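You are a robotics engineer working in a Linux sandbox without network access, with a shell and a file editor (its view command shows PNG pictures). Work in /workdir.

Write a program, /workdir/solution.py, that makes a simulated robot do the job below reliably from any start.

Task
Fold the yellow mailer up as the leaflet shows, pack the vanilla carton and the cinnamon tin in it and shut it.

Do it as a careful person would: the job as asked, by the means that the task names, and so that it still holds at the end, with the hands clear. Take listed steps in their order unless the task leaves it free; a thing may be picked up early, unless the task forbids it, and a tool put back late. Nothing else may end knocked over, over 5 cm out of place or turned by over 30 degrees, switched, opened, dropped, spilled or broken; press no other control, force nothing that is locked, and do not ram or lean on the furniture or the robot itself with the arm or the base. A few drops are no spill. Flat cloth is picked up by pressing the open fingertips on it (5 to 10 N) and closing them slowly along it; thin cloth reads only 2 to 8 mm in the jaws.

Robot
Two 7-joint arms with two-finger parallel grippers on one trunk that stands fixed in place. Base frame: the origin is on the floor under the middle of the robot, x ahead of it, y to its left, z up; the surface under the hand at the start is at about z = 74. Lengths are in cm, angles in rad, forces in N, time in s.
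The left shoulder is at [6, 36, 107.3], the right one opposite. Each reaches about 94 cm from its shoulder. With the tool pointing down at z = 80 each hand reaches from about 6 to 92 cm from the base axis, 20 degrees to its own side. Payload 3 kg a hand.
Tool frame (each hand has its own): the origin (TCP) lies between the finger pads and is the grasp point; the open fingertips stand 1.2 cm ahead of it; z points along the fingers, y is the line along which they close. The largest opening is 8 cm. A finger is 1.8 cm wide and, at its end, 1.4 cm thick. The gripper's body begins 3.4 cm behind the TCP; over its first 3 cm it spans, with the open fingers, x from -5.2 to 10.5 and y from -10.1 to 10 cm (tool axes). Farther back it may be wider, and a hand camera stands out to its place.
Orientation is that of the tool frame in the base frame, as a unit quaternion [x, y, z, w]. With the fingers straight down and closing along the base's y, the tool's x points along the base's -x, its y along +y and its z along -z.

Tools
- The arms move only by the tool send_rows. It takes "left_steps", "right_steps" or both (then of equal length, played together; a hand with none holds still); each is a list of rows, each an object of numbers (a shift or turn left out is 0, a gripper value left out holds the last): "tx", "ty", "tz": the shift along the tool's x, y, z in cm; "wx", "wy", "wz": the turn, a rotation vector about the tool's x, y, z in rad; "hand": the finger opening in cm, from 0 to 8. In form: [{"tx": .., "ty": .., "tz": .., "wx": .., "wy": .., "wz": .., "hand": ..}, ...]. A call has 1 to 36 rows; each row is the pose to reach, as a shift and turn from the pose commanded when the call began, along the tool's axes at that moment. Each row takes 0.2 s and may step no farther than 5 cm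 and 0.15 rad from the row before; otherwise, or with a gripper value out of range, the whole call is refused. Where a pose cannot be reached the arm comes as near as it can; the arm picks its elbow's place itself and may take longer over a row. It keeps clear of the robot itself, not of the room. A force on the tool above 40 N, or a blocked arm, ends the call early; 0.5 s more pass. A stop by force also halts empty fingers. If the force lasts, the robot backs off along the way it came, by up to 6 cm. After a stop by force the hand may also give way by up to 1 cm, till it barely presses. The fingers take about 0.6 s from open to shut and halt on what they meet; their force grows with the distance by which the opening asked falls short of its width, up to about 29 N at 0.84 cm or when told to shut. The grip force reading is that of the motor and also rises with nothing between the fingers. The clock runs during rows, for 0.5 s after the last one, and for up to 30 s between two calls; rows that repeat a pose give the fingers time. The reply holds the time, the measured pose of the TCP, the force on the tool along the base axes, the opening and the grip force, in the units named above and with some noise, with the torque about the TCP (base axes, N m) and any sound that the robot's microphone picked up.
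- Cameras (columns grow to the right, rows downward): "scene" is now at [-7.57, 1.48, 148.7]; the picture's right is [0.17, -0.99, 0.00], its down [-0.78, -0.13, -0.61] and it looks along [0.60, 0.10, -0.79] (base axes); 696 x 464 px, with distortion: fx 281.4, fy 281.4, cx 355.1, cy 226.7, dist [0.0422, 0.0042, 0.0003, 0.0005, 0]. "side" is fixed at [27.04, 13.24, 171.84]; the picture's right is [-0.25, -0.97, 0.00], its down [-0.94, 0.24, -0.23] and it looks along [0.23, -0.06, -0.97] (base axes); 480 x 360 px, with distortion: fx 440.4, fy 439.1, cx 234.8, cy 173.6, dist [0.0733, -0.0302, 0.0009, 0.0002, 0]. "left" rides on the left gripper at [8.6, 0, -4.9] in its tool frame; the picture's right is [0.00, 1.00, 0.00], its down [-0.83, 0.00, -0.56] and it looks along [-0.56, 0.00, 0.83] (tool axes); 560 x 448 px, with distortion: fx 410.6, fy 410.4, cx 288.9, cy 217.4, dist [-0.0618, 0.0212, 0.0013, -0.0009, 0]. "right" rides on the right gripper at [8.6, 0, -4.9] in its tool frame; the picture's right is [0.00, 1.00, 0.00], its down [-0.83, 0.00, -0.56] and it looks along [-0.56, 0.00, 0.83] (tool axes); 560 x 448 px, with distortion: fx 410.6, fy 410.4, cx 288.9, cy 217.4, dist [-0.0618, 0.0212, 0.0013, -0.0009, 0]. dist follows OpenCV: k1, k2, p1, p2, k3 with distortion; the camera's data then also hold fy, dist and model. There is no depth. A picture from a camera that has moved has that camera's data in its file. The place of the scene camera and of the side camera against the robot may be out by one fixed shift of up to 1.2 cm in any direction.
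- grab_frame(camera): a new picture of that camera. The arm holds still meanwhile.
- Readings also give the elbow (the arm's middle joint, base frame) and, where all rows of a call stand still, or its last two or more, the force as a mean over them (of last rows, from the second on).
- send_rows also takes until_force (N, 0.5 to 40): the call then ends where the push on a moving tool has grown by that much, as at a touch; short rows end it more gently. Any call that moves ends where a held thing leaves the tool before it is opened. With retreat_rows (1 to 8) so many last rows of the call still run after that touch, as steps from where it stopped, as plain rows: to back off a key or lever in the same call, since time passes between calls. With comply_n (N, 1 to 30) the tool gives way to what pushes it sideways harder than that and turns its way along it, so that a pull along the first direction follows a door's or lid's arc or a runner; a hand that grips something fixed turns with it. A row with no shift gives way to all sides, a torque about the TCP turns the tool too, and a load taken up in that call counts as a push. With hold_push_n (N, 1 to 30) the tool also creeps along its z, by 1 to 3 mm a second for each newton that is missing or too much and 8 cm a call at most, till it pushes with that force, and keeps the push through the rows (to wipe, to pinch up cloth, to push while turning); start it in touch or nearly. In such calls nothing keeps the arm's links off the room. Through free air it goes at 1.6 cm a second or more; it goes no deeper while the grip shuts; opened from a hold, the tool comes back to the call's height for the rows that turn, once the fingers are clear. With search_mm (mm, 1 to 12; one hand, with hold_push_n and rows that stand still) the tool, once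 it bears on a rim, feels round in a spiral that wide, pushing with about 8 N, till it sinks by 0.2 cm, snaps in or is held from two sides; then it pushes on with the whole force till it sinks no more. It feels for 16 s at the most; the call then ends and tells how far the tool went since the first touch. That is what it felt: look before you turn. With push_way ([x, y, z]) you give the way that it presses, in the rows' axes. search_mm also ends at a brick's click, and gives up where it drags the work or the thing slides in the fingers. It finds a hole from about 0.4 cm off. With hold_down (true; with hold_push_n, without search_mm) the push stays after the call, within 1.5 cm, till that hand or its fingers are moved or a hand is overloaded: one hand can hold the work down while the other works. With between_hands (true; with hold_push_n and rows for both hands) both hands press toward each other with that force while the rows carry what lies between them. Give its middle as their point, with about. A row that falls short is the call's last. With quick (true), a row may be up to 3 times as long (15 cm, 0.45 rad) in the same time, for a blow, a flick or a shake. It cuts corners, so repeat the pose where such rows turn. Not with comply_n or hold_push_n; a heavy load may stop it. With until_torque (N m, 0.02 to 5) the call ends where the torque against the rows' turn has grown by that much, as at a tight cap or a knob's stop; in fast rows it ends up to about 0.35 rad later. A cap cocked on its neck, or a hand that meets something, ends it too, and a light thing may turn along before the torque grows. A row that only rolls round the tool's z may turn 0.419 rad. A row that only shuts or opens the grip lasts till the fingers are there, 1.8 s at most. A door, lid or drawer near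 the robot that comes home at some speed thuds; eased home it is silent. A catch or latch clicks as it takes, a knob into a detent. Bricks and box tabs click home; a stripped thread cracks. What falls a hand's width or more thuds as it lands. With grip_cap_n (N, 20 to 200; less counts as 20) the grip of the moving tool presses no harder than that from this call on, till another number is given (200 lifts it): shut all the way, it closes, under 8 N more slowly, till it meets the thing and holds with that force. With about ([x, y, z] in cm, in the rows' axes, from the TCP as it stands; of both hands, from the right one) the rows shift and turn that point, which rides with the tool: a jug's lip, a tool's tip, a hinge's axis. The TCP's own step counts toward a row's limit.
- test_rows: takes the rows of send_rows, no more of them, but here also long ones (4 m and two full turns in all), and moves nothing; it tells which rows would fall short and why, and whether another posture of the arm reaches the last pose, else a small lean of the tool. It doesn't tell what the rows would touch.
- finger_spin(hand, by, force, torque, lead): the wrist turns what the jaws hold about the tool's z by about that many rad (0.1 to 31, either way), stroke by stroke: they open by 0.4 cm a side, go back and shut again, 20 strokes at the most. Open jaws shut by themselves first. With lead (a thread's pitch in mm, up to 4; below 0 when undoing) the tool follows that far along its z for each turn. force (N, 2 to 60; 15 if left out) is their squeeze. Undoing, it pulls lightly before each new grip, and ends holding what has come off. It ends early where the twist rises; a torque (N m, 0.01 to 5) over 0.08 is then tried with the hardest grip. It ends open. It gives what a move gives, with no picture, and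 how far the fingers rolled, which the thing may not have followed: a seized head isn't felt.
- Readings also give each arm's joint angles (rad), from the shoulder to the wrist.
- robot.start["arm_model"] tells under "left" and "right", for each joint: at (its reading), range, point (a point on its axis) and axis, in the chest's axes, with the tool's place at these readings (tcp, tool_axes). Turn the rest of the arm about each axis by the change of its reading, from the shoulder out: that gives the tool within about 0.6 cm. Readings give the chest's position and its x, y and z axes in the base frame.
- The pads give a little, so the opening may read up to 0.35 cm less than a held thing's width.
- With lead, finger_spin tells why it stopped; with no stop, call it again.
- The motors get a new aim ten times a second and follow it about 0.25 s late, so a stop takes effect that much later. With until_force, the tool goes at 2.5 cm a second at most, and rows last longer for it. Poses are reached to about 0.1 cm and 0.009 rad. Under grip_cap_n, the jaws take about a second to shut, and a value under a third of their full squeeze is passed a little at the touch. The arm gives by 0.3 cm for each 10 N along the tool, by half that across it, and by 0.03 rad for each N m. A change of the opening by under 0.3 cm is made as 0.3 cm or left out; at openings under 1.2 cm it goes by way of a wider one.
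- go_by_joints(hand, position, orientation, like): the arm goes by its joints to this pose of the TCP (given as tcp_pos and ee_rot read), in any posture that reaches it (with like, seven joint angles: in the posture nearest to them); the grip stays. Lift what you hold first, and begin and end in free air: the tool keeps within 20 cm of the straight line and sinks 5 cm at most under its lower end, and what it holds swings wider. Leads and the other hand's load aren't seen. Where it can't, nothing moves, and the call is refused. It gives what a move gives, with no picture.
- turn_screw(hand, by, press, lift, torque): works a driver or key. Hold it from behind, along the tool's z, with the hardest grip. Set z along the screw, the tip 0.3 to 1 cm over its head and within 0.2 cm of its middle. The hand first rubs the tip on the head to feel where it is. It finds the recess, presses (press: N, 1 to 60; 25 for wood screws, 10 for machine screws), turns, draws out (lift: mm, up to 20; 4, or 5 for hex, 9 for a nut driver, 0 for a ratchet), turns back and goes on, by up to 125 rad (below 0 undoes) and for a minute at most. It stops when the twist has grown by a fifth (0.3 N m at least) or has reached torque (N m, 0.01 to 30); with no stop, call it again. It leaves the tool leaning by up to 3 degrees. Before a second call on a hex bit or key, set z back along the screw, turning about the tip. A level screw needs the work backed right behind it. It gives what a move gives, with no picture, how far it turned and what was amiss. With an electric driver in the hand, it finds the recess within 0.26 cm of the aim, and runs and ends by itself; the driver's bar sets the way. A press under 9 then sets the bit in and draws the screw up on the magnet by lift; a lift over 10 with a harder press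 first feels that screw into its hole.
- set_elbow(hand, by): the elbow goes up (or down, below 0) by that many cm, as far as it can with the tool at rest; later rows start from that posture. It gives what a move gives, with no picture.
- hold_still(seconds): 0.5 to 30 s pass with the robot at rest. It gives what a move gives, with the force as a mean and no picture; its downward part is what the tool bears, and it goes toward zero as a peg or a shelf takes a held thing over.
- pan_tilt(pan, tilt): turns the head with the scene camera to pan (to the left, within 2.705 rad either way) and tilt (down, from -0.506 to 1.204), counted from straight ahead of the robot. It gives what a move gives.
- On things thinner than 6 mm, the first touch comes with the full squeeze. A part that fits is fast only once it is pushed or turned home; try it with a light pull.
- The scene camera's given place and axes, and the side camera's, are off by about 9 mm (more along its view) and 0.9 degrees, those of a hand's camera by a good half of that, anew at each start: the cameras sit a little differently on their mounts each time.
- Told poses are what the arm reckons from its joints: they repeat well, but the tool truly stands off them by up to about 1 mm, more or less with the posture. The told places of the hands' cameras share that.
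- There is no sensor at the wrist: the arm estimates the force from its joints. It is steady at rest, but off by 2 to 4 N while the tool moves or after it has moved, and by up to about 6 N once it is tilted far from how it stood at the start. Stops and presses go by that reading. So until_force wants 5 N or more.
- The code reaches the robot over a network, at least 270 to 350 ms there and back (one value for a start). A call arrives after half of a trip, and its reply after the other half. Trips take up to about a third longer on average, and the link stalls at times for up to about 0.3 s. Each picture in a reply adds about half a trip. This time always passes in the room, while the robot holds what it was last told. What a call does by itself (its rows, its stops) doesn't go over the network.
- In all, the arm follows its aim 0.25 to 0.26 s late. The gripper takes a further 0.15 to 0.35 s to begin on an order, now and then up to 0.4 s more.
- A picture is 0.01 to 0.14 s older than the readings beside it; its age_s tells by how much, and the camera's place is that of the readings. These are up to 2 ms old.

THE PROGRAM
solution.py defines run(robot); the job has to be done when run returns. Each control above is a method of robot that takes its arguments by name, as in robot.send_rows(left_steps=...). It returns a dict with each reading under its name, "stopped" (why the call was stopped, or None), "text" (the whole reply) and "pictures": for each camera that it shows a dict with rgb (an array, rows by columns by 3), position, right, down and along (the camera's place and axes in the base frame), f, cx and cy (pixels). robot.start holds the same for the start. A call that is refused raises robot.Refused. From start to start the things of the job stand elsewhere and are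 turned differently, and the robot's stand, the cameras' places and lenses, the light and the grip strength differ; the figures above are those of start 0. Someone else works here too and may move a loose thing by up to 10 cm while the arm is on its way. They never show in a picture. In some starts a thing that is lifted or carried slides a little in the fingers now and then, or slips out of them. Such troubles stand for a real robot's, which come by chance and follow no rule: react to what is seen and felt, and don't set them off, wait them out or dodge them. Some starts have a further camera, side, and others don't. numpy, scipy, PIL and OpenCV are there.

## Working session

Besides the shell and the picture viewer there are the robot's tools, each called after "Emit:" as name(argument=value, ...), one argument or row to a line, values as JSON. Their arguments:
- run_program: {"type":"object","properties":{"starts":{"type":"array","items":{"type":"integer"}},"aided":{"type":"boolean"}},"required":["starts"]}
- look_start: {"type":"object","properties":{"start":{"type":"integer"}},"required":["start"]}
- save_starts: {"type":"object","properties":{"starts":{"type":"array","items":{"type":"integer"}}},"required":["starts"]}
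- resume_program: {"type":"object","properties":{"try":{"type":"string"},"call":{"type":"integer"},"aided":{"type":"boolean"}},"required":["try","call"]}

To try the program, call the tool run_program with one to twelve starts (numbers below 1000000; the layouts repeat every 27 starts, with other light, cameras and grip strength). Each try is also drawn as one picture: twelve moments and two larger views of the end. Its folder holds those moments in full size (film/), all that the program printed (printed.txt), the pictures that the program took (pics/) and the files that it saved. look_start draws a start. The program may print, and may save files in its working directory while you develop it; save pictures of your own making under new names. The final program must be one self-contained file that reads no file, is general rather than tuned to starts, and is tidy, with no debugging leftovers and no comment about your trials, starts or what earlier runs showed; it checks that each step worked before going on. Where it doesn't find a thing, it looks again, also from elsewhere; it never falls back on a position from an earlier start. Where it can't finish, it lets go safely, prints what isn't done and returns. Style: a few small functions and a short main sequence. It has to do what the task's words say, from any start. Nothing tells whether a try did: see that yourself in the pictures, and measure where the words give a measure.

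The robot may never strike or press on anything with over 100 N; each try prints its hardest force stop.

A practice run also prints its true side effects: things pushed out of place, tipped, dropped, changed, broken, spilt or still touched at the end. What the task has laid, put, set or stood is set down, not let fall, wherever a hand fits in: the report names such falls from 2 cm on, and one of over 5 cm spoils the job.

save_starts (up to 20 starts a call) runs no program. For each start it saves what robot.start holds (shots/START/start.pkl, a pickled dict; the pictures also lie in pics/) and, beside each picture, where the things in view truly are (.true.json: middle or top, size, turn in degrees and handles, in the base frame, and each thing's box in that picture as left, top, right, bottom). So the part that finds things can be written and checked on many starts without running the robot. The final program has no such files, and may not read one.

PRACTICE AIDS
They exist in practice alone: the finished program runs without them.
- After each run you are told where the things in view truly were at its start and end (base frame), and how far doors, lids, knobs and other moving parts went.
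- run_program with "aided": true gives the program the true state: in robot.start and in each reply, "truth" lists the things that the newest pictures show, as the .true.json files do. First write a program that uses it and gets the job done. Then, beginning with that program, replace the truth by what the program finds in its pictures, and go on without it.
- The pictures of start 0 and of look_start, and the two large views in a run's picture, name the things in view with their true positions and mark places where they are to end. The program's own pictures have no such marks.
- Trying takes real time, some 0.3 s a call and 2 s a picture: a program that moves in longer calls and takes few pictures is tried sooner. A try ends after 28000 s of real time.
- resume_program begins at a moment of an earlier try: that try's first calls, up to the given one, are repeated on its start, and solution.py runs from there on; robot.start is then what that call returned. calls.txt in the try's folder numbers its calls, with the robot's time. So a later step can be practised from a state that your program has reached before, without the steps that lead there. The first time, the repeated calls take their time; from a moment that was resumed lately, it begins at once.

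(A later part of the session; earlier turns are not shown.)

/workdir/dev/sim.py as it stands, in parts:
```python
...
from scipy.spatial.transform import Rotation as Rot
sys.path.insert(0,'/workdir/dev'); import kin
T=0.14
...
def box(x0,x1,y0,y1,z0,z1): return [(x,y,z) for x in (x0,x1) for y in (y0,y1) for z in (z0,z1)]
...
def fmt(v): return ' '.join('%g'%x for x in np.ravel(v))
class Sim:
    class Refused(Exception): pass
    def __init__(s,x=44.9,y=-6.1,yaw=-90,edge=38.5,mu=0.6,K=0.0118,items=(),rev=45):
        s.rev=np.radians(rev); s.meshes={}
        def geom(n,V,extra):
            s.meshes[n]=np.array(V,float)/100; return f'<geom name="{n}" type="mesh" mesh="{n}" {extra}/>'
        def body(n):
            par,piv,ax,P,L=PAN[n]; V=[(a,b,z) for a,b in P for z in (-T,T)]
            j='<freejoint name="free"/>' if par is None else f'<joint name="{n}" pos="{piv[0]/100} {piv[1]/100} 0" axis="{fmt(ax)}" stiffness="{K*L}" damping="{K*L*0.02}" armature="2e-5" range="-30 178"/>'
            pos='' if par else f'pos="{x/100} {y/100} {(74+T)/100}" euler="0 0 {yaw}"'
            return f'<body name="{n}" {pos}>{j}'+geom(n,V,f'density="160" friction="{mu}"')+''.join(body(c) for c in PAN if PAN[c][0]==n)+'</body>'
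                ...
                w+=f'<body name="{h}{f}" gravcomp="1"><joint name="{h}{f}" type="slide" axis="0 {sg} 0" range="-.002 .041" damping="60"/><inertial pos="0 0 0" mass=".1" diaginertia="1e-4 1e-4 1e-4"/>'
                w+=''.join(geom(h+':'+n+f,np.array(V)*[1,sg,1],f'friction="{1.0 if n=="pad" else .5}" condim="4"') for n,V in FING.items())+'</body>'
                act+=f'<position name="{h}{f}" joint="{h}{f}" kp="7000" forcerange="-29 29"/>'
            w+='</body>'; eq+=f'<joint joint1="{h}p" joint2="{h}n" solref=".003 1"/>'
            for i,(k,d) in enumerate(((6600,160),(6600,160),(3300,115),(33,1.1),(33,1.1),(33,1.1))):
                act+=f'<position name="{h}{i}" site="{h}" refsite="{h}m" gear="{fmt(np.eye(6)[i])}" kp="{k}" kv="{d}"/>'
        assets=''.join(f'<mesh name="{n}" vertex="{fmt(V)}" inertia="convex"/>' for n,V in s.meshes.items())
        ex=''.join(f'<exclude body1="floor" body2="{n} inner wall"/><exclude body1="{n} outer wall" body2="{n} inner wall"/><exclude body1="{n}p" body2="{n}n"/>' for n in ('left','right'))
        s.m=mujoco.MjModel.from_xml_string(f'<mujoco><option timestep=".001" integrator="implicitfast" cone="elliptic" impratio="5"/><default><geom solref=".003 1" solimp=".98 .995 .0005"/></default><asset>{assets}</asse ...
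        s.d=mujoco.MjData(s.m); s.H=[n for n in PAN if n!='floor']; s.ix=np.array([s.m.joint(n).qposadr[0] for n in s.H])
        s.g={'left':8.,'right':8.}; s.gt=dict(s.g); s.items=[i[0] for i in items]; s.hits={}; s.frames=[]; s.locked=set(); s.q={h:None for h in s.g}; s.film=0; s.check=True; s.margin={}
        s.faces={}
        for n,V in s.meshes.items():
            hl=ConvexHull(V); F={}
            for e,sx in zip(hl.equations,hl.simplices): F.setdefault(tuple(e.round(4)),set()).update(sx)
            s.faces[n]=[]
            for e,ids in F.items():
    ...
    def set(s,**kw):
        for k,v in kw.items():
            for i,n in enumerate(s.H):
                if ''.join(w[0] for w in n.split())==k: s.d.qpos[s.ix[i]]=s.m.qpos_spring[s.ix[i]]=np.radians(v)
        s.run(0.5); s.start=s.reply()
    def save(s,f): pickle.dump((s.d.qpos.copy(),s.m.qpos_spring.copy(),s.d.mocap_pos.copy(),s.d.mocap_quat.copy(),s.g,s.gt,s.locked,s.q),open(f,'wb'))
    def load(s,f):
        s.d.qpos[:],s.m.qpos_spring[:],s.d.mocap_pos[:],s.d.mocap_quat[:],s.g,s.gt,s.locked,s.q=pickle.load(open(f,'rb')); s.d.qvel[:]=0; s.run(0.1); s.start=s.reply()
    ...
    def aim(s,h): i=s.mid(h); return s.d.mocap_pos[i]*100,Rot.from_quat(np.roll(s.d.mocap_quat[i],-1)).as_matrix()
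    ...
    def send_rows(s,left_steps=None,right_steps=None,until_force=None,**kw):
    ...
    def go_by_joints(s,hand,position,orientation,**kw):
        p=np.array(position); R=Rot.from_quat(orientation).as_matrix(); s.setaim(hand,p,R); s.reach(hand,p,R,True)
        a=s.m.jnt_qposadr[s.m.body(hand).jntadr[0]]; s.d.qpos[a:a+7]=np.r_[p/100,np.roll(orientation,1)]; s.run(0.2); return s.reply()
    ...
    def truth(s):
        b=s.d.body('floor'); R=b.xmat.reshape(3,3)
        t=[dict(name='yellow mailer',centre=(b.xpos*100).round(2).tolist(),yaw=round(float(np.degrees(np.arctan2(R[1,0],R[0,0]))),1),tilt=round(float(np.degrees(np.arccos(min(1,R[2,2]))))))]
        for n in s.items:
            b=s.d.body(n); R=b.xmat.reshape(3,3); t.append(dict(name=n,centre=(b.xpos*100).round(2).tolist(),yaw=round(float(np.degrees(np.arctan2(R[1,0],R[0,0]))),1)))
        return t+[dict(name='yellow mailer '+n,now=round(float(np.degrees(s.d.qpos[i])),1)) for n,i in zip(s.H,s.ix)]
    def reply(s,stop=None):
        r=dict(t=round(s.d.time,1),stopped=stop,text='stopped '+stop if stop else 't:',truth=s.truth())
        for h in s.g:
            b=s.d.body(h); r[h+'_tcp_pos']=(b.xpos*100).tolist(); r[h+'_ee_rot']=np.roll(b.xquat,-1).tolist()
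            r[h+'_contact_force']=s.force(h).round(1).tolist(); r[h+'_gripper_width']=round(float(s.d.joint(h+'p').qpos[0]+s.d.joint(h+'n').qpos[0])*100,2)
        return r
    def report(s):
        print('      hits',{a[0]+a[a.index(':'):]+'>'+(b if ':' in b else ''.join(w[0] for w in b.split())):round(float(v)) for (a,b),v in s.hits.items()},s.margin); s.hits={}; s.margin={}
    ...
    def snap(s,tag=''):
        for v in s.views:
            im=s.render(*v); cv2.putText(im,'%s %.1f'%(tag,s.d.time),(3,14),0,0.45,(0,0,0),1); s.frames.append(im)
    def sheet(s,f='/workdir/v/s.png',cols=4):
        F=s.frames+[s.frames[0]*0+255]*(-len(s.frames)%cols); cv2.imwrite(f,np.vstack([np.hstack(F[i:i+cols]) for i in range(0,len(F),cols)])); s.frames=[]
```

```bash
cd /workdir
python3 - <<'E'
import re
s=open('dev/sim.py').read()
s=s.replace("""            s.meshes[n]=np.array(V,float)/100; return""","""            V=s.meshes[n]=np.array(V,float)/100
            if len(V)==8 and all(len(set(V[:,k].round(6)))==2 for k in range(3)): return f'<geom name="{n}" type="box" pos="{fmt(V.mean(0))}" size="{fmt(np.ptp(V,axis=0)/2)}" {extra}/>'
            return""")
s=s.replace('impratio="5"/>','impratio="10" noslip_iterations="3"><flag multiccd="enable"/></option>')
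open('dev/sim.py','w').write(s)
E
for mu in 0.4 0.6; do python3 dev/t1.py $mu 2>&1 | grep -v '^     \[' ; done
```

```text
(30, 75) 7.6 box [45.68, -5.49, 76.9] -90.5 29 True {'bw': 28.4, 'fw': 46.1, 'lbe': 0.6, 'low': 0.7, 'row': -1.3}
(60, 95) 9.3 box [47.67, -5.48, 78.9] -90.4 59 True {'bw': 58.2, 'fw': 36.7, 'low': 1.1, 'row': -0.8}
(90, 105) 11.0 box [50.39, -5.44, 79.61] -90.2 89 True {'bw': 88.2, 'fw': 16.9, 'low': 2.1}
(112, 110) 12.3 box [52.45, -5.39, 79.26] -90.1 110 True {'bw': 109.8}
(140, 125) 15.7 box [54.46, -5.37, 77.84] -89.7 140 True {'bw': 137.6, 'fw': -14.2, 'l': 2.2}
(155, 130) 16.8 box [54.76, -5.34, 78.14] -89.8 171 True {'bw': 138.7, 'fw': -40.0, 'lbe': -3.5, 'low': -1.4, 'l': 32.5, 'rbe': -3.5, 'row': -1.4}
(120, 115) 18.7 box [52.09, -5.31, 79.4] -89.8 131 True {'bw': 119.5, 'fw': -16.1, 'low': 1.0, 'l': 11.7, 'row': 1.0}
(88, 110) 20.4 box [49.14, -5.3, 79.51] -89.9 98 True {'bw': 97.9, 'fw': 11.8, 'l': 10.5}
      hits {'r:padp>fw': 15, 'r:padn>fw': 14, 'l:padn>llw': 11} {'right': 0.33, 'left': 0.85}
7.931018114089966
(30, 75) 7.6 box [45.66, -5.75, 76.9] -90.3 29 True {'bw': 28.7, 'fw': 45.7, 'l': 0.6, 'row': -1.3}
(60, 95) 9.3 box [47.64, -5.73, 78.88] -90.3 59 True {'bw': 58.6, 'fw': 36.1, 'low': 0.6, 'l': 0.6, 'row': -0.8}
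(90, 105) 11.0 box [50.35, -5.73, 79.59] -90.2 89 True {'bw': 88.8, 'fw': 16.4, 'low': 1.3}
(112, 110) 12.3 box [52.39, -5.7, 79.26] -90.2 111 True {'bw': 110.2, 'low': 0.9, 'l': 0.8}
(140, 125) 15.7 box [54.56, -5.65, 77.8] -89.9 139 True {'bw': 137.6, 'fw': -13.2, 'l': 1.2}
(155, 130) 16.8 box [55.67, -5.63, 78.13] -89.9 163 True {'bw': 138.9, 'fw': -32.5, 'lbe': -2.5, 'l': 24.1, 'rbe': -2.5}
(120, 115) 18.7 box [53.04, -5.64, 79.83] -89.9 124 True {'bw': 112.1, 'fw': -8.8, 'low': 0.8, 'l': 11.8, 'row': 0.8}
(88, 110) 20.4 box [50.09, -5.63, 80.3] -90.0 92 True {'bw': 84.3, 'fw': 18.2, 'l': 7.5}
      hits {'r:padp>fw': 17, 'r:padn>fw': 14, 'l:padn>llw': 10, 'r:slp>fw': 0, 'r:sln>fw': 0} {'right': 0.33, 'left': 0.85}
6.939140319824219
```

```bash
cd /workdir; sed -n '/^def run/,$p' runs/014_start22/solution.py; head -14 runs/014_start22/printed.txt | cut -c1-200; python3 - <<'E'
import json,glob,numpy as np
for s in range(27):
    T={}
    for f in glob.glob(f'shots/{s}/pics/*.true.json'):
        d=json.load(open(f)); d=d if isinstance(d,list) else d['things']
        for t in d: T[t['name']]=t
    g=lambda n: (np.round(T[n]['centre'][:2]).astype(int).tolist() if n in T else None)
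    print(s,g('yellow mailer'),T.get('yellow mailer',{}).get('yaw'),'c',g('vanilla carton'),'t',g('cinnamon tin'),'drum',g('shredding drum'),[ (n[:10],g(n)) for n in T if 'mailer' not in n and n not in('vanilla carton','cinnamon tin','shredding drum','yellow dish','grater housing') and 'goal' not in n][:2])
E
```

```text
def run(robot):
    A=Arms(robot); M=truefr(A); A.ang()
    XL=(-1,0,0); XR=(1,0,0)
    both=lambda M,y,z,**k: A.go(left=[M.tip((-17.5,y,z),x=XL,g=0)],right=[M.tip((17.5,y,z),x=XR,g=0)],**k)
    both(M,7.5,10); both(M,7.5,0.7); both(M,7.5,0.1,step=0.3)
    M=Fr(38.5+5.4+1.0,-6.1,rad(-90))
    both(M,5.03+1.4,0.1,step=1); both(M,7.5,0.1); both(M,7.5,10)
    A.go(left=[M.tip((-25,5,25),x=XL)],right=[M.tip((20,0,20),x=XR)])
    def fw(tag): A.grab('side'); A.ang(tag); print('    ',M.inv(A.meas('right')[0]).round(2),A.F('right'),A.last['right_gripper_width'])
    fw('pushed'); M=truefr(A)
    def P(a,r,g=None,n=0):
        a=rad(a); d=np.array([0,-np.cos(a),np.sin(a)]); nn=np.array([0,np.sin(a),np.cos(a)])
        return M.tip(np.array([3,-5.4,0.15])+d*r+nn*n,-d,(1,0,0),g)
    Z=(0,np.cos(rad(55)),-np.sin(rad(55))); X=(1,0,0)
    low=lambda y,z,w: M.tip((3,y+w/2*np.sin(rad(55)),z+w/2*np.cos(rad(55))),Z,X,w)
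    A.go(right=[low(-13,10,5),low(-13,-1.6,5),low(-10.2,-1.6,5)]); fw('under')
    A.go(right=[low(-9.5,2,5),P(55,3.6,0.7)],step=0.6); fw('closed')
    A.go(right=[P(55,3.6,0)]*3); fw('shut')
    cur=55
    for a in (55,70,90,105,120):
        A.go(right=[P(b,3.6) for b in list(range(cur,a,5))+[a]]); fw(a)
        A.go(right=[P(a,3.6,7)]*4); fw('  rel')
        if a==90: A.last=robot.hold_still(seconds=20); fw('  20s')
        cur=int(max(55,A.T['yellow mailer front wall']['now']))
        A.go(right=[P(cur,3.6,7)]+[P(cur,3.6,0)]*4)
    A.go(right=[P(cur,3.6,7)]*3+[P(cur,12,7)]); fw('end')
 0.0 box [51.7, -6.1, 74.1] -86.0 0 True {}
pushed 13.4 box [44.9, -6.1, 74.2] -90.0 0 True {}
     [ 2.003e+01 -1.000e-02  2.115e+01] [1.1, 0.7, -0.2] 0.0
under 16.9 box [44.9, -6.1, 74.2] -90.0 0 True {}
     [ 2.98 -8.92  0.82] [-1.6, 1.2, 0.5] 5.01
  ! 20.8 ['stopped in row 8 (right hand): the held thing left the tool; the commanded pose is now the measured one']
closed 20.8 box [45.4, -6.0, 74.9] -90.0 5 True {'bw': 3.0, 'fw': 32.7}
     [ 3.   -8.12  4.12] [-1.0, 1.0, 2.8] 0.28
shut 22.8 box [44.6, -6.0, 74.5] -90.0 3 True {'bw': 3.2, 'fw': 50.2}
     [ 3.   -8.16  4.12] [-0.2, 1.0, 2.1] 0.28
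55 24.4 box [44.6, -6.0, 74.5] -90.0 3 True {'bw': 3.2, 'fw': 50.2}
     [ 3.   -8.16  4.13] [-0.7, 1.0, 2.2] 0.28
  rel 27.1 box [45.6, -6.0, 74.2] -90.0 0 True {'fw': 25.5}
     [ 3.   -8.14  4.07] [-0.7, 1.3, 2.3] 6.97
0 [49, 7] -48.0 c [52, 36] t [52, -21] drum [48, -34] []
1 [51, -7] -63.0 c [53, 16] t [65, -36] drum [52, -60] [('heat dial', [66, 34])]
2 [53, -8] 108.0 c [62, 23] t [53, -36] drum [52, -54] []
3 [57, -1] -170.0 c [61, 23] t [56, -36] drum [58, -54] [('heat dial', [70, 38]), ('hinge pin', [61, 42])]
4 [47, -13] -140.0 c [41, 10] t [45, -48] drum [52, -60] []
5 [59, 6] -97.0 c [61, 35] t [63, -29] drum [62, -40] []
6 [56, -11] 97.0 c [51, 18] t [40, -31] drum [52, -44] [('grater col', [44, -56])]
7 [57, 0] -120.0 c [76, 17] t [75, -32] drum [58, -44] []
8 [54, -17] -69.0 c [64, 15] t [46, -47] drum [58, -60] []
9 [61, 11] -173.0 c [52, 29] t [61, -25] drum None [('heat dial', [70, 48]), ('hinge pin', [61, 52])]
10 [62, 0] -136.0 c [56, 32] t [54, -25] drum [62, -40] []
11 [59, -2] 111.0 c [59, 26] t [67, -28] drum [52, -50] []
12 [58, -2] -82.0 c [59, 27] t [59, -30] drum [62, -50] []
13 [60, 8] 134.0 c [77, 20] t [68, -32] drum None []
14 [45, -1] -59.0 c [63, 26] t [66, -22] drum None [('heat dial', [66, 44]), ('hinge pin', [56, 46])]
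15 [58, -5] -16.0 c [45, 22] t [63, -25] drum [52, -54] []
16 [50, -2] 23.0 c [64, 26] t [60, -24] drum None [('hinge pin', [56, 46])]
17 [52, 3] -115.0 c [68, 26] t [69, -25] drum [58, -44] []
18 [58, -2] -22.0 c [55, 36] t [43, -21] drum [52, -44] [('heat dial', [66, 48]), ('hinge pin', [56, 52])]
19 [62, -15] 50.0 c [54, 28] t [57, -40] drum [58, -50] []
20 [44, -9] -81.0 c [54, 17] t [58, -25] drum [52, -54] [('heat dial', [66, 38]), ('hinge pin', [56, 42])]
21 [55, -3] -46.0 c [51, 22] t [58, -31] drum [52, -50] []
22 [52, -6] -86.0 c [58, 21] t [73, -24] drum None []
23 [53, -14] 46.0 c [47, 27] t [40, -37] drum [52, -50] []
24 [49, -14] -99.0 c [72, 10] t [55, -39] drum [52, -60] []
25 [57, 5] -160.0 c [52, 23] t [46, -19] drum None [('heat dial', [70, 44])]
26 [59, -6] 16.0 c [74, 18] t [46, -25] drum [58, -50] [('hinge pin', [61, 46])]
```

```bash
cd /workdir; sed -i 's/mu=0.6,K/mu=0.55,K/' dev/sim.py; cat > dev/base.py <<'E'
import cv2
import numpy as np
from scipy.spatial.transform import Rotation as Rot

LEFT, RIGHT = -1, 1
NAME = {LEFT: "left", RIGHT: "right"}
TIP = 1.2


def sin(degrees):
    return np.sin(np.radians(degrees))


def cos(degrees):
    return np.cos(np.radians(degrees))


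def unit(v):
    return np.asarray(v, float) / np.linalg.norm(v)


def turn(axis, degrees):
    return Rot.from_rotvec(unit(axis) * np.radians(degrees)).as_matrix()


def sweep(a, b, step=5.0):
    """Evenly spaced values after a, up to and including b."""
    return np.linspace(a, b, int(np.ceil(abs(b - a) / step)) + 1)[1:]


class Frame:
    """A place and a set of axes in the base frame."""

    def __init__(self, origin, axes):
        self.origin, self.axes = np.asarray(origin, float), axes

    @classmethod
    def flat(cls, x, y, z, yaw):
        return cls((x, y, z), turn((0, 0, 1), yaw))

    @property
    def yaw(self):
        return np.degrees(np.arctan2(self.axes[1, 0], self.axes[0, 0]))

    def out(self, points):
        return np.asarray(points, float) @ self.axes.T + self.origin

    def into(self, points):
        return (np.asarray(points, float) - self.origin) @ self.axes

    def shifted(self, shift):
        return Frame(self.out(shift), self.axes)

    def turned(self, point, axis, degrees):
        spin = turn(axis, degrees)
        return Frame(self.out(point - spin @ point), self.axes @ spin)

    def pose(self, side, tip, along=(0, 0, -1), camera=(1, 0, 0), grip=None):
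        """Tool pose from the fingertips' place, the fingers' way and the camera's side, mirrored for LEFT."""
        mirror = np.array([side, 1, 1])
        z = unit(mirror * along)
        x = unit(mirror * camera - z * (z @ (mirror * camera)))
        return self.out(mirror * tip - TIP * z), self.axes @ np.stack([x, np.cross(z, x), z], 1), grip


class Arms:
    """Moves the hands through lists of poses and keeps track of what they were last told."""

    def __init__(self, robot):
        self.robot, self.reply = robot, robot.start
        self.aim = {side: self.pose(side) for side in NAME}

    def read(self, side, what):
        return np.array(self.reply[f"{NAME[side]}_{what}"], float)

    def pose(self, side):
        return self.read(side, "tcp_pos"), Rot.from_quat(self.read(side, "ee_rot")).as_matrix()

    def _dense(self, side, poses, step):
        (p0, r0), rows = self.aim[side], []
        for p, r, grip in poses:
            spin = Rot.from_matrix(r0.T @ r).as_rotvec()
            n = int(max(1, np.ceil(max(np.linalg.norm(p - p0) / step, np.linalg.norm(spin) / 0.14) - 1e-6)))
            rows += [(p0 + (p - p0) * i / n, r0 @ Rot.from_rotvec(spin * i / n).as_matrix(), grip)
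                     for i in range(1, n + 1)]
            p0, r0 = p, r
        return rows

    def _row(self, side, p, r, grip):
        p0, r0 = self.aim[side]
        values = [*(r0.T @ (p - p0)), *Rot.from_matrix(r0.T @ r).as_rotvec()]
        row = dict(zip(("tx", "ty", "tz", "wx", "wy", "wz"), map(float, values)))
        return row if grip is None else dict(row, hand=float(grip))

    def move(self, ways, step=3.0, **options):
        """Plays the poses of one or both hands; returns why it was stopped, or None."""
        ways = {side: self._dense(side, poses, step) for side, poses in ways.items()}
        count = max(map(len, ways.values()))
        ways = {side: rows + rows[-1:] * (count - len(rows)) for side, rows in ways.items()}
        for first in range(0, count, 36):
            part = {side: rows[first:first + 36] for side, rows in ways.items()}
            steps = {NAME[side] + "_steps": [self._row(side, *row) for row in rows] for side, rows in part.items()}
            self.reply = self.robot.send_rows(**steps, **options)
            trouble = self.reply["stopped"] or ("out of reach" if "out of reach" in self.reply["text"] else None)
            for side, rows in part.items():
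                self.aim[side] = self.pose(side) if trouble else rows[-1][:2]
            if trouble:
                print('  !', self.reply['t'], [l[:250] for l in self.reply['text'].split('\n') if 'stopped' in l or 'reach' in l])  # DEV
                return trouble
        return None

    def grip(self, side, opening, **options):
        self.move({side: [(*self.aim[side], opening)] * 3}, **options)
        return float(self.read(side, "gripper_width"))

    def swing(self, side, pose, like=None):
        """Goes to a pose by the joints, in free air."""
        options = {} if like is None else {"like": [float(q) for q in like]}
        self.reply = self.robot.go_by_joints(hand=NAME[side], position=pose[0].tolist(),
                                             orientation=Rot.from_matrix(pose[1]).as_quat().tolist(), **options)
        self.aim[side] = self.pose(side)
E
cat > dev/fold.py <<'E'
HALF_DEPTH, HALF_WIDTH, HEIGHT, MID = 5.4, 8.83, 5.9, 0.14
EAR_X, WING_X, LID_LENGTH = 8.49, 7.69, 10.46
HOLD_X, HOLD_R, HOLD_LEAN = 5.2, 3.3, 20.0


def wall_pose(box, side, angle=90.0, floor=0.0, r=HOLD_R, grip=None, x=HOLD_X, lean=HOLD_LEAN):
    """Pinch of the front wall, standing at `angle` to the table while the floor is raised about its back crease."""
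    out = np.array([0, -cos(angle), sin(angle)])
    crease = np.array([x, HALF_DEPTH - 2 * HALF_DEPTH * cos(floor), MID + 2 * HALF_DEPTH * sin(floor)])
    return box.pose(side, crease + r * out, -cos(lean) * out - (sin(lean), 0, 0), (1, 0, 0), grip)


def pin_pose(box, z, grip=8):
    return box.pose(RIGHT, (8.7, 24.0, z), camera=(0, 1, 0), grip=grip)


def take_front_wall(arms, box):
    def lower_finger(y, z):
        p, r, _ = wall_pose(box, LEFT, 55, r=0)
        return p + box.axes @ (0, y + HALF_DEPTH + 2.5 * sin(55), z - MID + 2.5 * cos(55)), r, 5
    arms.move({LEFT: [lower_finger(-13, 12), lower_finger(-13, -1.6), lower_finger(-10.2, -1.6)],
               RIGHT: [pin_pose(box, 12), pin_pose(box, 1.0)]})
    arms.move({RIGHT: [pin_pose(box, -0.15)]}, step=0.12); DBG('under')
    arms.move({LEFT: [lower_finger(-9.6, 1.6)]}, step=0.8); DBG('risen')
    arms.move({LEFT: [wall_pose(box, LEFT, 55, grip=g)[:2] + (g,) for g in (5,)]}, step=0.8) if 0 else None
    p0, p1 = arms.aim[LEFT][0], wall_pose(box, LEFT, 55)[0]
    arms.move({LEFT: [(p0 + (p1 - p0) * k, arms.aim[LEFT][1], 5 - 3.5 * k) for k in sweep(0, 1, 0.15)]}); DBG('near')
    arms.grip(LEFT, 0); DBG('shut')
    arms.move({LEFT: [wall_pose(box, LEFT, a) for a in sweep(55, 90)]}); DBG('up')


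def roll_back_wall(arms, box, most=152):
    def way(floors):
        return [wall_pose(box, LEFT, np.interp(f, (0, 60, 110, 150), (90, 100, 112, 130)), f) for f in floors]
    arms.move({LEFT: way(sweep(0, 100))}); DBG('100')
    arms.move({LEFT: way(sweep(100, most))}); DBG('most')
    arms.move({LEFT: way(sweep(most, 90))}); DBG('90')
    arms.move({RIGHT: [pin_pose(box, 6), box.pose(RIGHT, (30, 15, 20), camera=(1, 1, 0))]})
    high = box.shifted((0, 0, 2))
    arms.move({LEFT: [wall_pose(high, LEFT, 100, 90), wall_pose(high, LEFT, 55, 60)]}); DBG('air')
    arms.move({LEFT: [wall_pose(box, LEFT, np.interp(f, (0, 35), (80, 55)), f) for f in sweep(45, 0)] +
                     [wall_pose(box, LEFT, a) for a in sweep(80, 90)]}); DBG('down')


def fold_ear(arms, box, side, back):
    """Sweeps an ear round its crease with a finger from the side, until it lies almost flat on its wall."""
    pitch, way = 19, -1 if back else 1
    opening = 0 if back else 6

    def finger(u, v, z=3.7):
        middle = v + 1.4 if back else v - opening / 2
        return box.pose(side, (EAR_X + u, way * (middle - HALF_DEPTH), z), (-cos(pitch), 0, -sin(pitch)), (0, 0, 1), opening)
    behind, end = (-5.6, -0.6) if back else (-3.0, 1.1)
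    arms.move({side: [finger(9, behind, 9), finger(7, behind), finger(3.2, behind)]}); DBG('ear0')
    arms.move({side: [finger(3.0, -2), finger(1.5, 1.3 if back else 2)]}, step=1); DBG('ear1')
    arms.move({side: [finger(-3.0, 1.3 if back else 2), finger(-3.2, end)]}, step=1); DBG('ear2')
    arms.move({side: [finger(-3.0, 1.5), finger(2, 1.5), finger(7, 1.5)]}, step=1); DBG('ear3')
E
cat > dev/loc.py <<'E'
import sys; sys.path.insert(0,'/workdir/dev')
from sim import *
for f in ('base','fold'): exec(open(f'/workdir/dev/{f}.py').read())
S=None; arms=None; SNAP=True
def DBG(tag):
    T=S.truth(); m=T[0]; r=S.reply()
    print(tag,m['centre'],m['yaw'],m['tilt'],{''.join(w[0] for w in t['name'].split()[2:]):round(t['now']) for t in T if abs(t.get('now',0))>2},'L',r['left_contact_force'],r['left_gripper_width'],'R',r['right_contact_force'],r['right_gripper_width'],*S.locked); S.report()
    if SNAP: S.snap(tag)
def begin(load=None,**kw):
    global S,arms
    S=Sim(**kw)
    if load: S.load(f'/workdir/dev/{load}.st')
    arms=Arms(S)
    for s in NAME: arms.aim[s]=S.aim(NAME[s])
    return S,arms
E
cat > dev/t2.py <<'E'
exec(open('/workdir/dev/loc.py').read())
begin(); box=Frame.flat(44.9,-6.1,74,-90); S.views=((60,15),)
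take_front_wall(arms,box); roll_back_wall(arms,box); S.save('/workdir/dev/a.st'); S.sheet()
E
python3 dev/t2.py
```

```text
under [44.94, -5.72, 74.14] -90.9 0 {} L [0.0, 0.0, 0.0] 5.0 R [0.1, -0.7, 12.3] 7.99
      hits {'r:padn>tf': 6} {'left': 0.05, 'right': 0.0, 'left FLIP': [33.3, -0.5, 85.6], 'right FLIP': [65.9, -19.2, 91.1]}
risen [44.99, -5.69, 74.62] -90.9 5 {'fw': 17, 'bw': 5} L [-2.5, 1.3, 0.1] 5.03 R [0.4, -0.2, 8.5] 8.0
      hits {'r:padn>tf': 6, 'l:padn>fw': 4} {'left': 0.35}
near [45.01, -5.73, 75.29] -90.8 9 {'fw': 21, 'bw': 5, 'l': 3} L [-0.0, -0.7, -0.1] 1.51 R [0.3, -0.1, 12.3] 8.0
      hits {'l:padn>fw': 2, 'r:padn>tf': 7, 'l:sln>fw': 1, 'l:padp>fw': 1} {'left': 0.41}
shut [44.55, -5.79, 74.58] -90.3 4 {'fw': 50, 'bw': 3} L [10.8, -4.3, -0.2] 0.27 R [-6.2, 2.7, 10.6] 8.04
      hits {'l:padp>fw': 18, 'l:sln>fw': 1, 'l:padn>fw': 14, 'r:padn>tf': 7} {'left': 0.41}
up [44.72, -5.69, 74.68] -90.7 6 {'fw': 85, 'bw': 6} L [-5.7, -0.0, 1.5] 0.27 R [0.3, -0.6, 12.2] 7.99
      hits {'l:padp>fw': 16, 'l:padn>fw': 13, 'r:padn>tf': 6} {'left': 0.48}
100 [51.27, -5.7, 80.5] -90.6 102 {'fw': 8, 'bw': 92, 'l': 10} L [-2.2, -4.7, 2.1] 0.27 R [-1.4, 2.5, 12.6] 8.04
      hits {'l:padp>fw': 14, 'l:padn>fw': 14, 'r:padn>tf': 7} {'left': 0.63}
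most [55.42, -5.74, 78.29] -90.5 158 {'fw': -28, 'bw': 137, 'l': 21, 'lbe': -2, 'rbe': -2} L [-6.3, -9.2, 19.3] 0.27 R [-0.4, 5.5, 13.4] 8.03
      hits {'l:padp>fw': 13, 'l:padn>fw': 15, 'r:padn>tf': 22, 'r:bb>fw': 15} {'left': 0.61}
90 [50.34, -5.71, 80.5] -90.7 92 {'fw': 15, 'bw': 83, 'l': 9} L [0.1, -3.4, -0.1] 0.27 R [-0.7, 1.5, 12.0] 8.02
      hits {'l:padp>fw': 12, 'l:padn>fw': 15, 'r:bb>fw': 3, 'r:padn>tf': 9} {'left': 0.67}
air [46.87, -5.64, 81.52] -89.9 62 {'fw': -7, 'bw': 71, 'l': 3} L [0.0, -0.0, -0.5] 0.27 R [0.0, 0.0, 0.0] 8.0
      hits {'r:padn>tf': 6, 'l:padp>fw': 8, 'l:padn>fw': 8} {'right': 0.79, 'left': 0.1}
down [44.88, -5.68, 74.67] -90.1 5 {'fw': 84, 'bw': 74, 'l': 6} L [-0.4, 0.4, 1.2] 0.27 R [0.0, 0.0, 0.0] 8.0
      hits {'l:padp>fw': 10, 'l:padn>fw': 10} {'left': 0.03, 'left FLIP': [39.5, -0.5, 84.7]}
```

```bash
cd /workdir; python3 - <<'E'
s=open('dev/fold.py').read()
a=s.index('def pin_pose'); b=s.index('def fold_ear')
s=s[:a]+'''def pin_pose(box, z, grip=8):
    return box.pose(RIGHT, (7.7, 25.0, z), camera=(0, 1, 0), grip=grip)


def take_front_wall(arms, box):
    pitch = 60

    def lower_finger(y, z, opening=7):
        p, r, _ = wall_pose(box, LEFT, pitch, r=0)
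        return p + box.axes @ (0, y + HALF_DEPTH + opening / 2 * sin(pitch), z - MID + opening / 2 * cos(pitch)), r, opening
    arms.swing(LEFT, lower_finger(-12.5, 14)); arms.swing(RIGHT, pin_pose(box, 14))
    arms.move({LEFT: [lower_finger(-12.5, -1.0)], RIGHT: [pin_pose(box, 0.8)]})
    arms.move({RIGHT: [pin_pose(box, -0.1)]}, step=0.12); DBG('pinned')
    arms.move({LEFT: [lower_finger(-10.6, -1.0)] + [lower_finger(-10.4 + 1.5 * k, -1.0 + 4.2 * k, 7 - 5.5 * k) for k in sweep(0, 1, 0.08)]}); DBG('near')
    arms.move({LEFT: [wall_pose(box, LEFT, pitch, r=3.8)]})
    arms.grip(LEFT, 0); DBG('shut')
    arms.move({LEFT: [wall_pose(box, LEFT, a, r=3.8) for a in [*sweep(pitch, 110), *sweep(110, pitch)]]}); DBG('up')
    arms.grip(LEFT, 2.5); DBG('open')
    arms.move({LEFT: [wall_pose(box, LEFT, pitch)]})
    arms.grip(LEFT, 0); DBG('regrip')
    arms.move({LEFT: [wall_pose(box, LEFT, a) for a in sweep(pitch, 90)]}); DBG('up')


def roll_back_wall(arms, box, place, most=152):
    def way(floors):
        return [wall_pose(box, LEFT, np.interp(f, (0, 60, 110, 150), (90, 100, 112, 128)), f) for f in floors]
    arms.move({LEFT: way(sweep(0, 100))}); DBG('100')
    arms.move({LEFT: way(sweep(100, most))}); DBG('most')
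    arms.move({LEFT: way(sweep(most, 90))}); DBG('90')
    arms.move({RIGHT: [pin_pose(box, 6), box.pose(RIGHT, (33, 18, 20), camera=(1, 1, 0))]})
    arms.move({LEFT: [wall_pose(box.shifted((0, 0, 2)), LEFT, 100, 90), wall_pose(place.shifted((0, 0, 3)), LEFT, 45, 55)]}); DBG('air')
    arms.move({LEFT: [wall_pose(place, LEFT, np.interp(f, (0, 45), (80, 45)), f) for f in sweep(50, 0)] +
                     [wall_pose(place, LEFT, a) for a in sweep(80, 90)]}); DBG('down')


'''+s[b:]
open('dev/fold.py','w').write(s)
E
cat > dev/t2.py <<'E'
exec(open('/workdir/dev/loc.py').read())
begin(); box=Frame.flat(44.9,-6.1,74,-90); S.views=((60,15),); place=Frame.flat(52,-6.1,74,-90)
SNAP=False
take_front_wall(arms,box); roll_back_wall(arms,box,place); S.save('/workdir/dev/a.st')
SNAP=True; S.views=((50,35,(380,320),8,(5,0,6)),)
arms.swing(RIGHT,place.pose(RIGHT,(22,-8,14),(-1,0,-.35),(0,0,1),6))
fold_ear(arms,place,RIGHT,False); fold_ear(arms,place,RIGHT,True); S.save('/workdir/dev/b.st')
S.sheet()
E
python3 dev/t2.py
```

```text
pinned [44.94, -5.71, 74.15] -90.9 0 {} L [0.0, 0.0, 0.0] 7.0 R [0.2, -0.6, 11.2] 7.99
      hits {'r:padn>tf': 6} {'left': 0.41, 'right': 0.76}
near [45.7, -5.69, 74.69] -91.3 6 {'fw': 26, 'bw': 6} L [-3.0, 0.3, 0.6] 1.53 R [6.3, -1.5, 12.5] 7.98
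      hits {'r:padn>tf': 9, 'l:padn>fw': 29, 'l:padp>f': 9, 'l:padp>fw': 14} {'left': 0.41}
shut [45.33, -5.75, 74.14] -90.7 0 {'fw': 57} L [10.2, -1.3, 4.4] 0.31 R [-2.4, 3.0, 10.5] 8.04
      hits {'l:padn>fw': 13, 'r:padn>tf': 9, 'l:padp>fw': 35} {'left': 0.49}
up [45.21, -5.68, 74.14] -90.8 0 {'fw': 58} L [9.7, 0.7, 5.8] 0.28 R [-3.8, 1.8, 10.8] 8.03
      hits {'l:padp>fw': 35, 'l:padn>fw': 13, 'r:padn>tf': 6} {'left': 0.49}
open [45.27, -5.66, 74.15] -91.0 0 {'fw': 58} L [0.0, 0.0, 0.0] 2.5 R [-1.6, 0.1, 5.3] 8.0
      hits {'l:padp>fw': 27, 'l:padn>fw': 13, 'r:padn>tf': 6} {'left': 0.49}
regrip [45.25, -5.66, 74.14] -91.0 0 {'fw': 58} L [11.0, -2.5, 8.7] 0.28 R [-2.4, 0.2, 8.9] 8.0
      hits {'r:padn>tf': 6, 'l:padp>fw': 34, 'l:padn>fw': 22} {'left': 0.48}
up [45.15, -5.65, 74.14] -91.0 0 {'fw': 88} L [11.1, -8.5, 11.2] 0.28 R [-5.4, 0.5, 10.2] 8.01
      hits {'l:padp>fw': 34, 'l:padn>fw': 23, 'r:padn>tf': 7} {'left': 0.58}
100 [51.21, -5.52, 79.55] -91.3 97 {'fw': 15, 'bw': 96} L [-1.7, -14.0, 14.0] 0.29 R [-4.0, 5.7, 10.8] 8.08
      hits {'l:padp>fw': 31, 'l:padn>fw': 23, 'r:padn>tf': 7} {'left': 0.63}
  ! 25.4 ['stopped force left 46 row 10']
most [55.3, -5.69, 78.0] -90.5 150 {'fw': -22, 'bw': 139, 'l': 12, 'rbe': -2} L [5.7, -10.5, 12.2] 0.27 R [-4.1, 4.4, 11.1] 8.07
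      hits {'l:padp>fw': 26, 'l:padn>fw': 24, 'r:padn>tf': 15} {'left': 0.64}
90 [50.31, -5.44, 79.57] -90.8 88 {'fw': 18, 'bw': 88, 'low': -2} L [0.0, -6.7, 4.9] 0.27 R [-3.1, 4.3, 12.0] 8.06
      hits {'l:padp>fw': 26, 'l:padn>fw': 18, 'l:sln>fw': 0, 'r:padn>tf': 9} {'left': 0.7}
air [54.29, -5.34, 81.66] -89.8 50 {'fw': -6, 'bw': 74} L [0.0, 0.0, -0.5] 0.27 R [0.0, 0.0, 0.0] 8.0
      hits {'r:padn>tf': 6, 'l:padp>fw': 8, 'l:padn>fw': 8} {'right': 0.79, 'left': 0.1, 'left FLIP': [47.9, -0.4, 88.7]}
down [51.89, -5.37, 74.14] -89.9 0 {'fw': 90, 'bw': 78} L [-1.5, -0.0, 3.6] 0.27 R [0.0, 0.0, 0.0] 8.0
      hits {'l:padp>fw': 9, 'l:padn>fw': 9} {'left': 0.38}
ear0 [51.89, -5.38, 74.14] -89.9 0 {'fw': 90, 'bw': 78} L [-1.6, -0.7, 3.7] 0.27 R [0.0, 0.0, 0.0] 6.0
      hits {'l:padp>fw': 8, 'l:padn>fw': 9} {'right': 0.42}
ear1 [51.95, -5.36, 74.14] -89.6 0 {'fw': 89, 'bw': 78, 'rfe': 62} L [0.1, -0.9, 3.9] 0.27 R [-1.1, -0.4, 0.1] 5.98
      hits {'l:padp>fw': 11, 'l:padn>fw': 11, 'r:padp>rfe': 1} {'right': 0.5}
ear2 [51.86, -5.39, 74.14] -90.3 0 {'fw': 89, 'bw': 78, 'rfe': 156} L [-2.6, 1.3, 4.2] 0.27 R [3.2, 0.9, 0.9] 6.05
      hits {'r:padp>rfe': 4, 'l:padp>fw': 11, 'l:padn>fw': 12} {'right': 0.61}
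ear3 [51.87, -5.39, 74.14] -90.3 0 {'fw': 89, 'bw': 78, 'rfe': 87} L [-0.9, 0.9, 4.2] 0.27 R [0.0, 0.0, 0.0] 6.0
      hits {'r:padp>rfe': 3, 'l:padp>fw': 12, 'l:padn>fw': 13} {'right': 0.6}
ear0 [51.88, -5.38, 74.14] -90.2 0 {'fw': 89, 'bw': 78, 'rfe': 87} L [-0.6, 1.2, 4.2] 0.27 R [0.0, 0.0, 0.0] -0.64
      hits {'l:padp>fw': 10, 'l:padn>fw': 11} {'right': 0.67}
ear1 [51.88, -5.37, 74.14] -90.3 0 {'fw': 89, 'bw': 90, 'rfe': 87, 'rbe': 64} L [-0.6, 1.5, 4.1] 0.27 R [1.0, -0.5, -0.1] -0.65
      hits {'l:padp>fw': 10, 'l:padn>fw': 11, 'r:padn>rbe': 1} {'right': 0.88}
ear2 [52.12, -5.25, 74.14] -88.7 0 {'fw': 89, 'bw': 59, 'rfe': 87, 'rbe': 146, 'rlw': 9} L [3.3, 0.1, 4.4] 0.27 R [-3.7, -1.1, 0.1] -0.67
      hits {'r:padn>rbe': 1, 'l:padp>fw': 21, 'l:padn>fw': 20, 'r:padp>rbe': 4, 'r:body>rlw': 2} {'right': 0.88}
ear3 [51.98, -5.3, 74.14] -89.4 0 {'fw': 89, 'bw': 78, 'rfe': 87, 'rbe': 82} L [0.4, 1.5, 4.2] 0.27 R [0.0, 0.0, 0.0] -0.64
      hits {'r:body>rlw': 2, 'r:padp>rbe': 3, 'l:padp>fw': 21, 'l:padn>fw': 19} {'right': 0.87}
```

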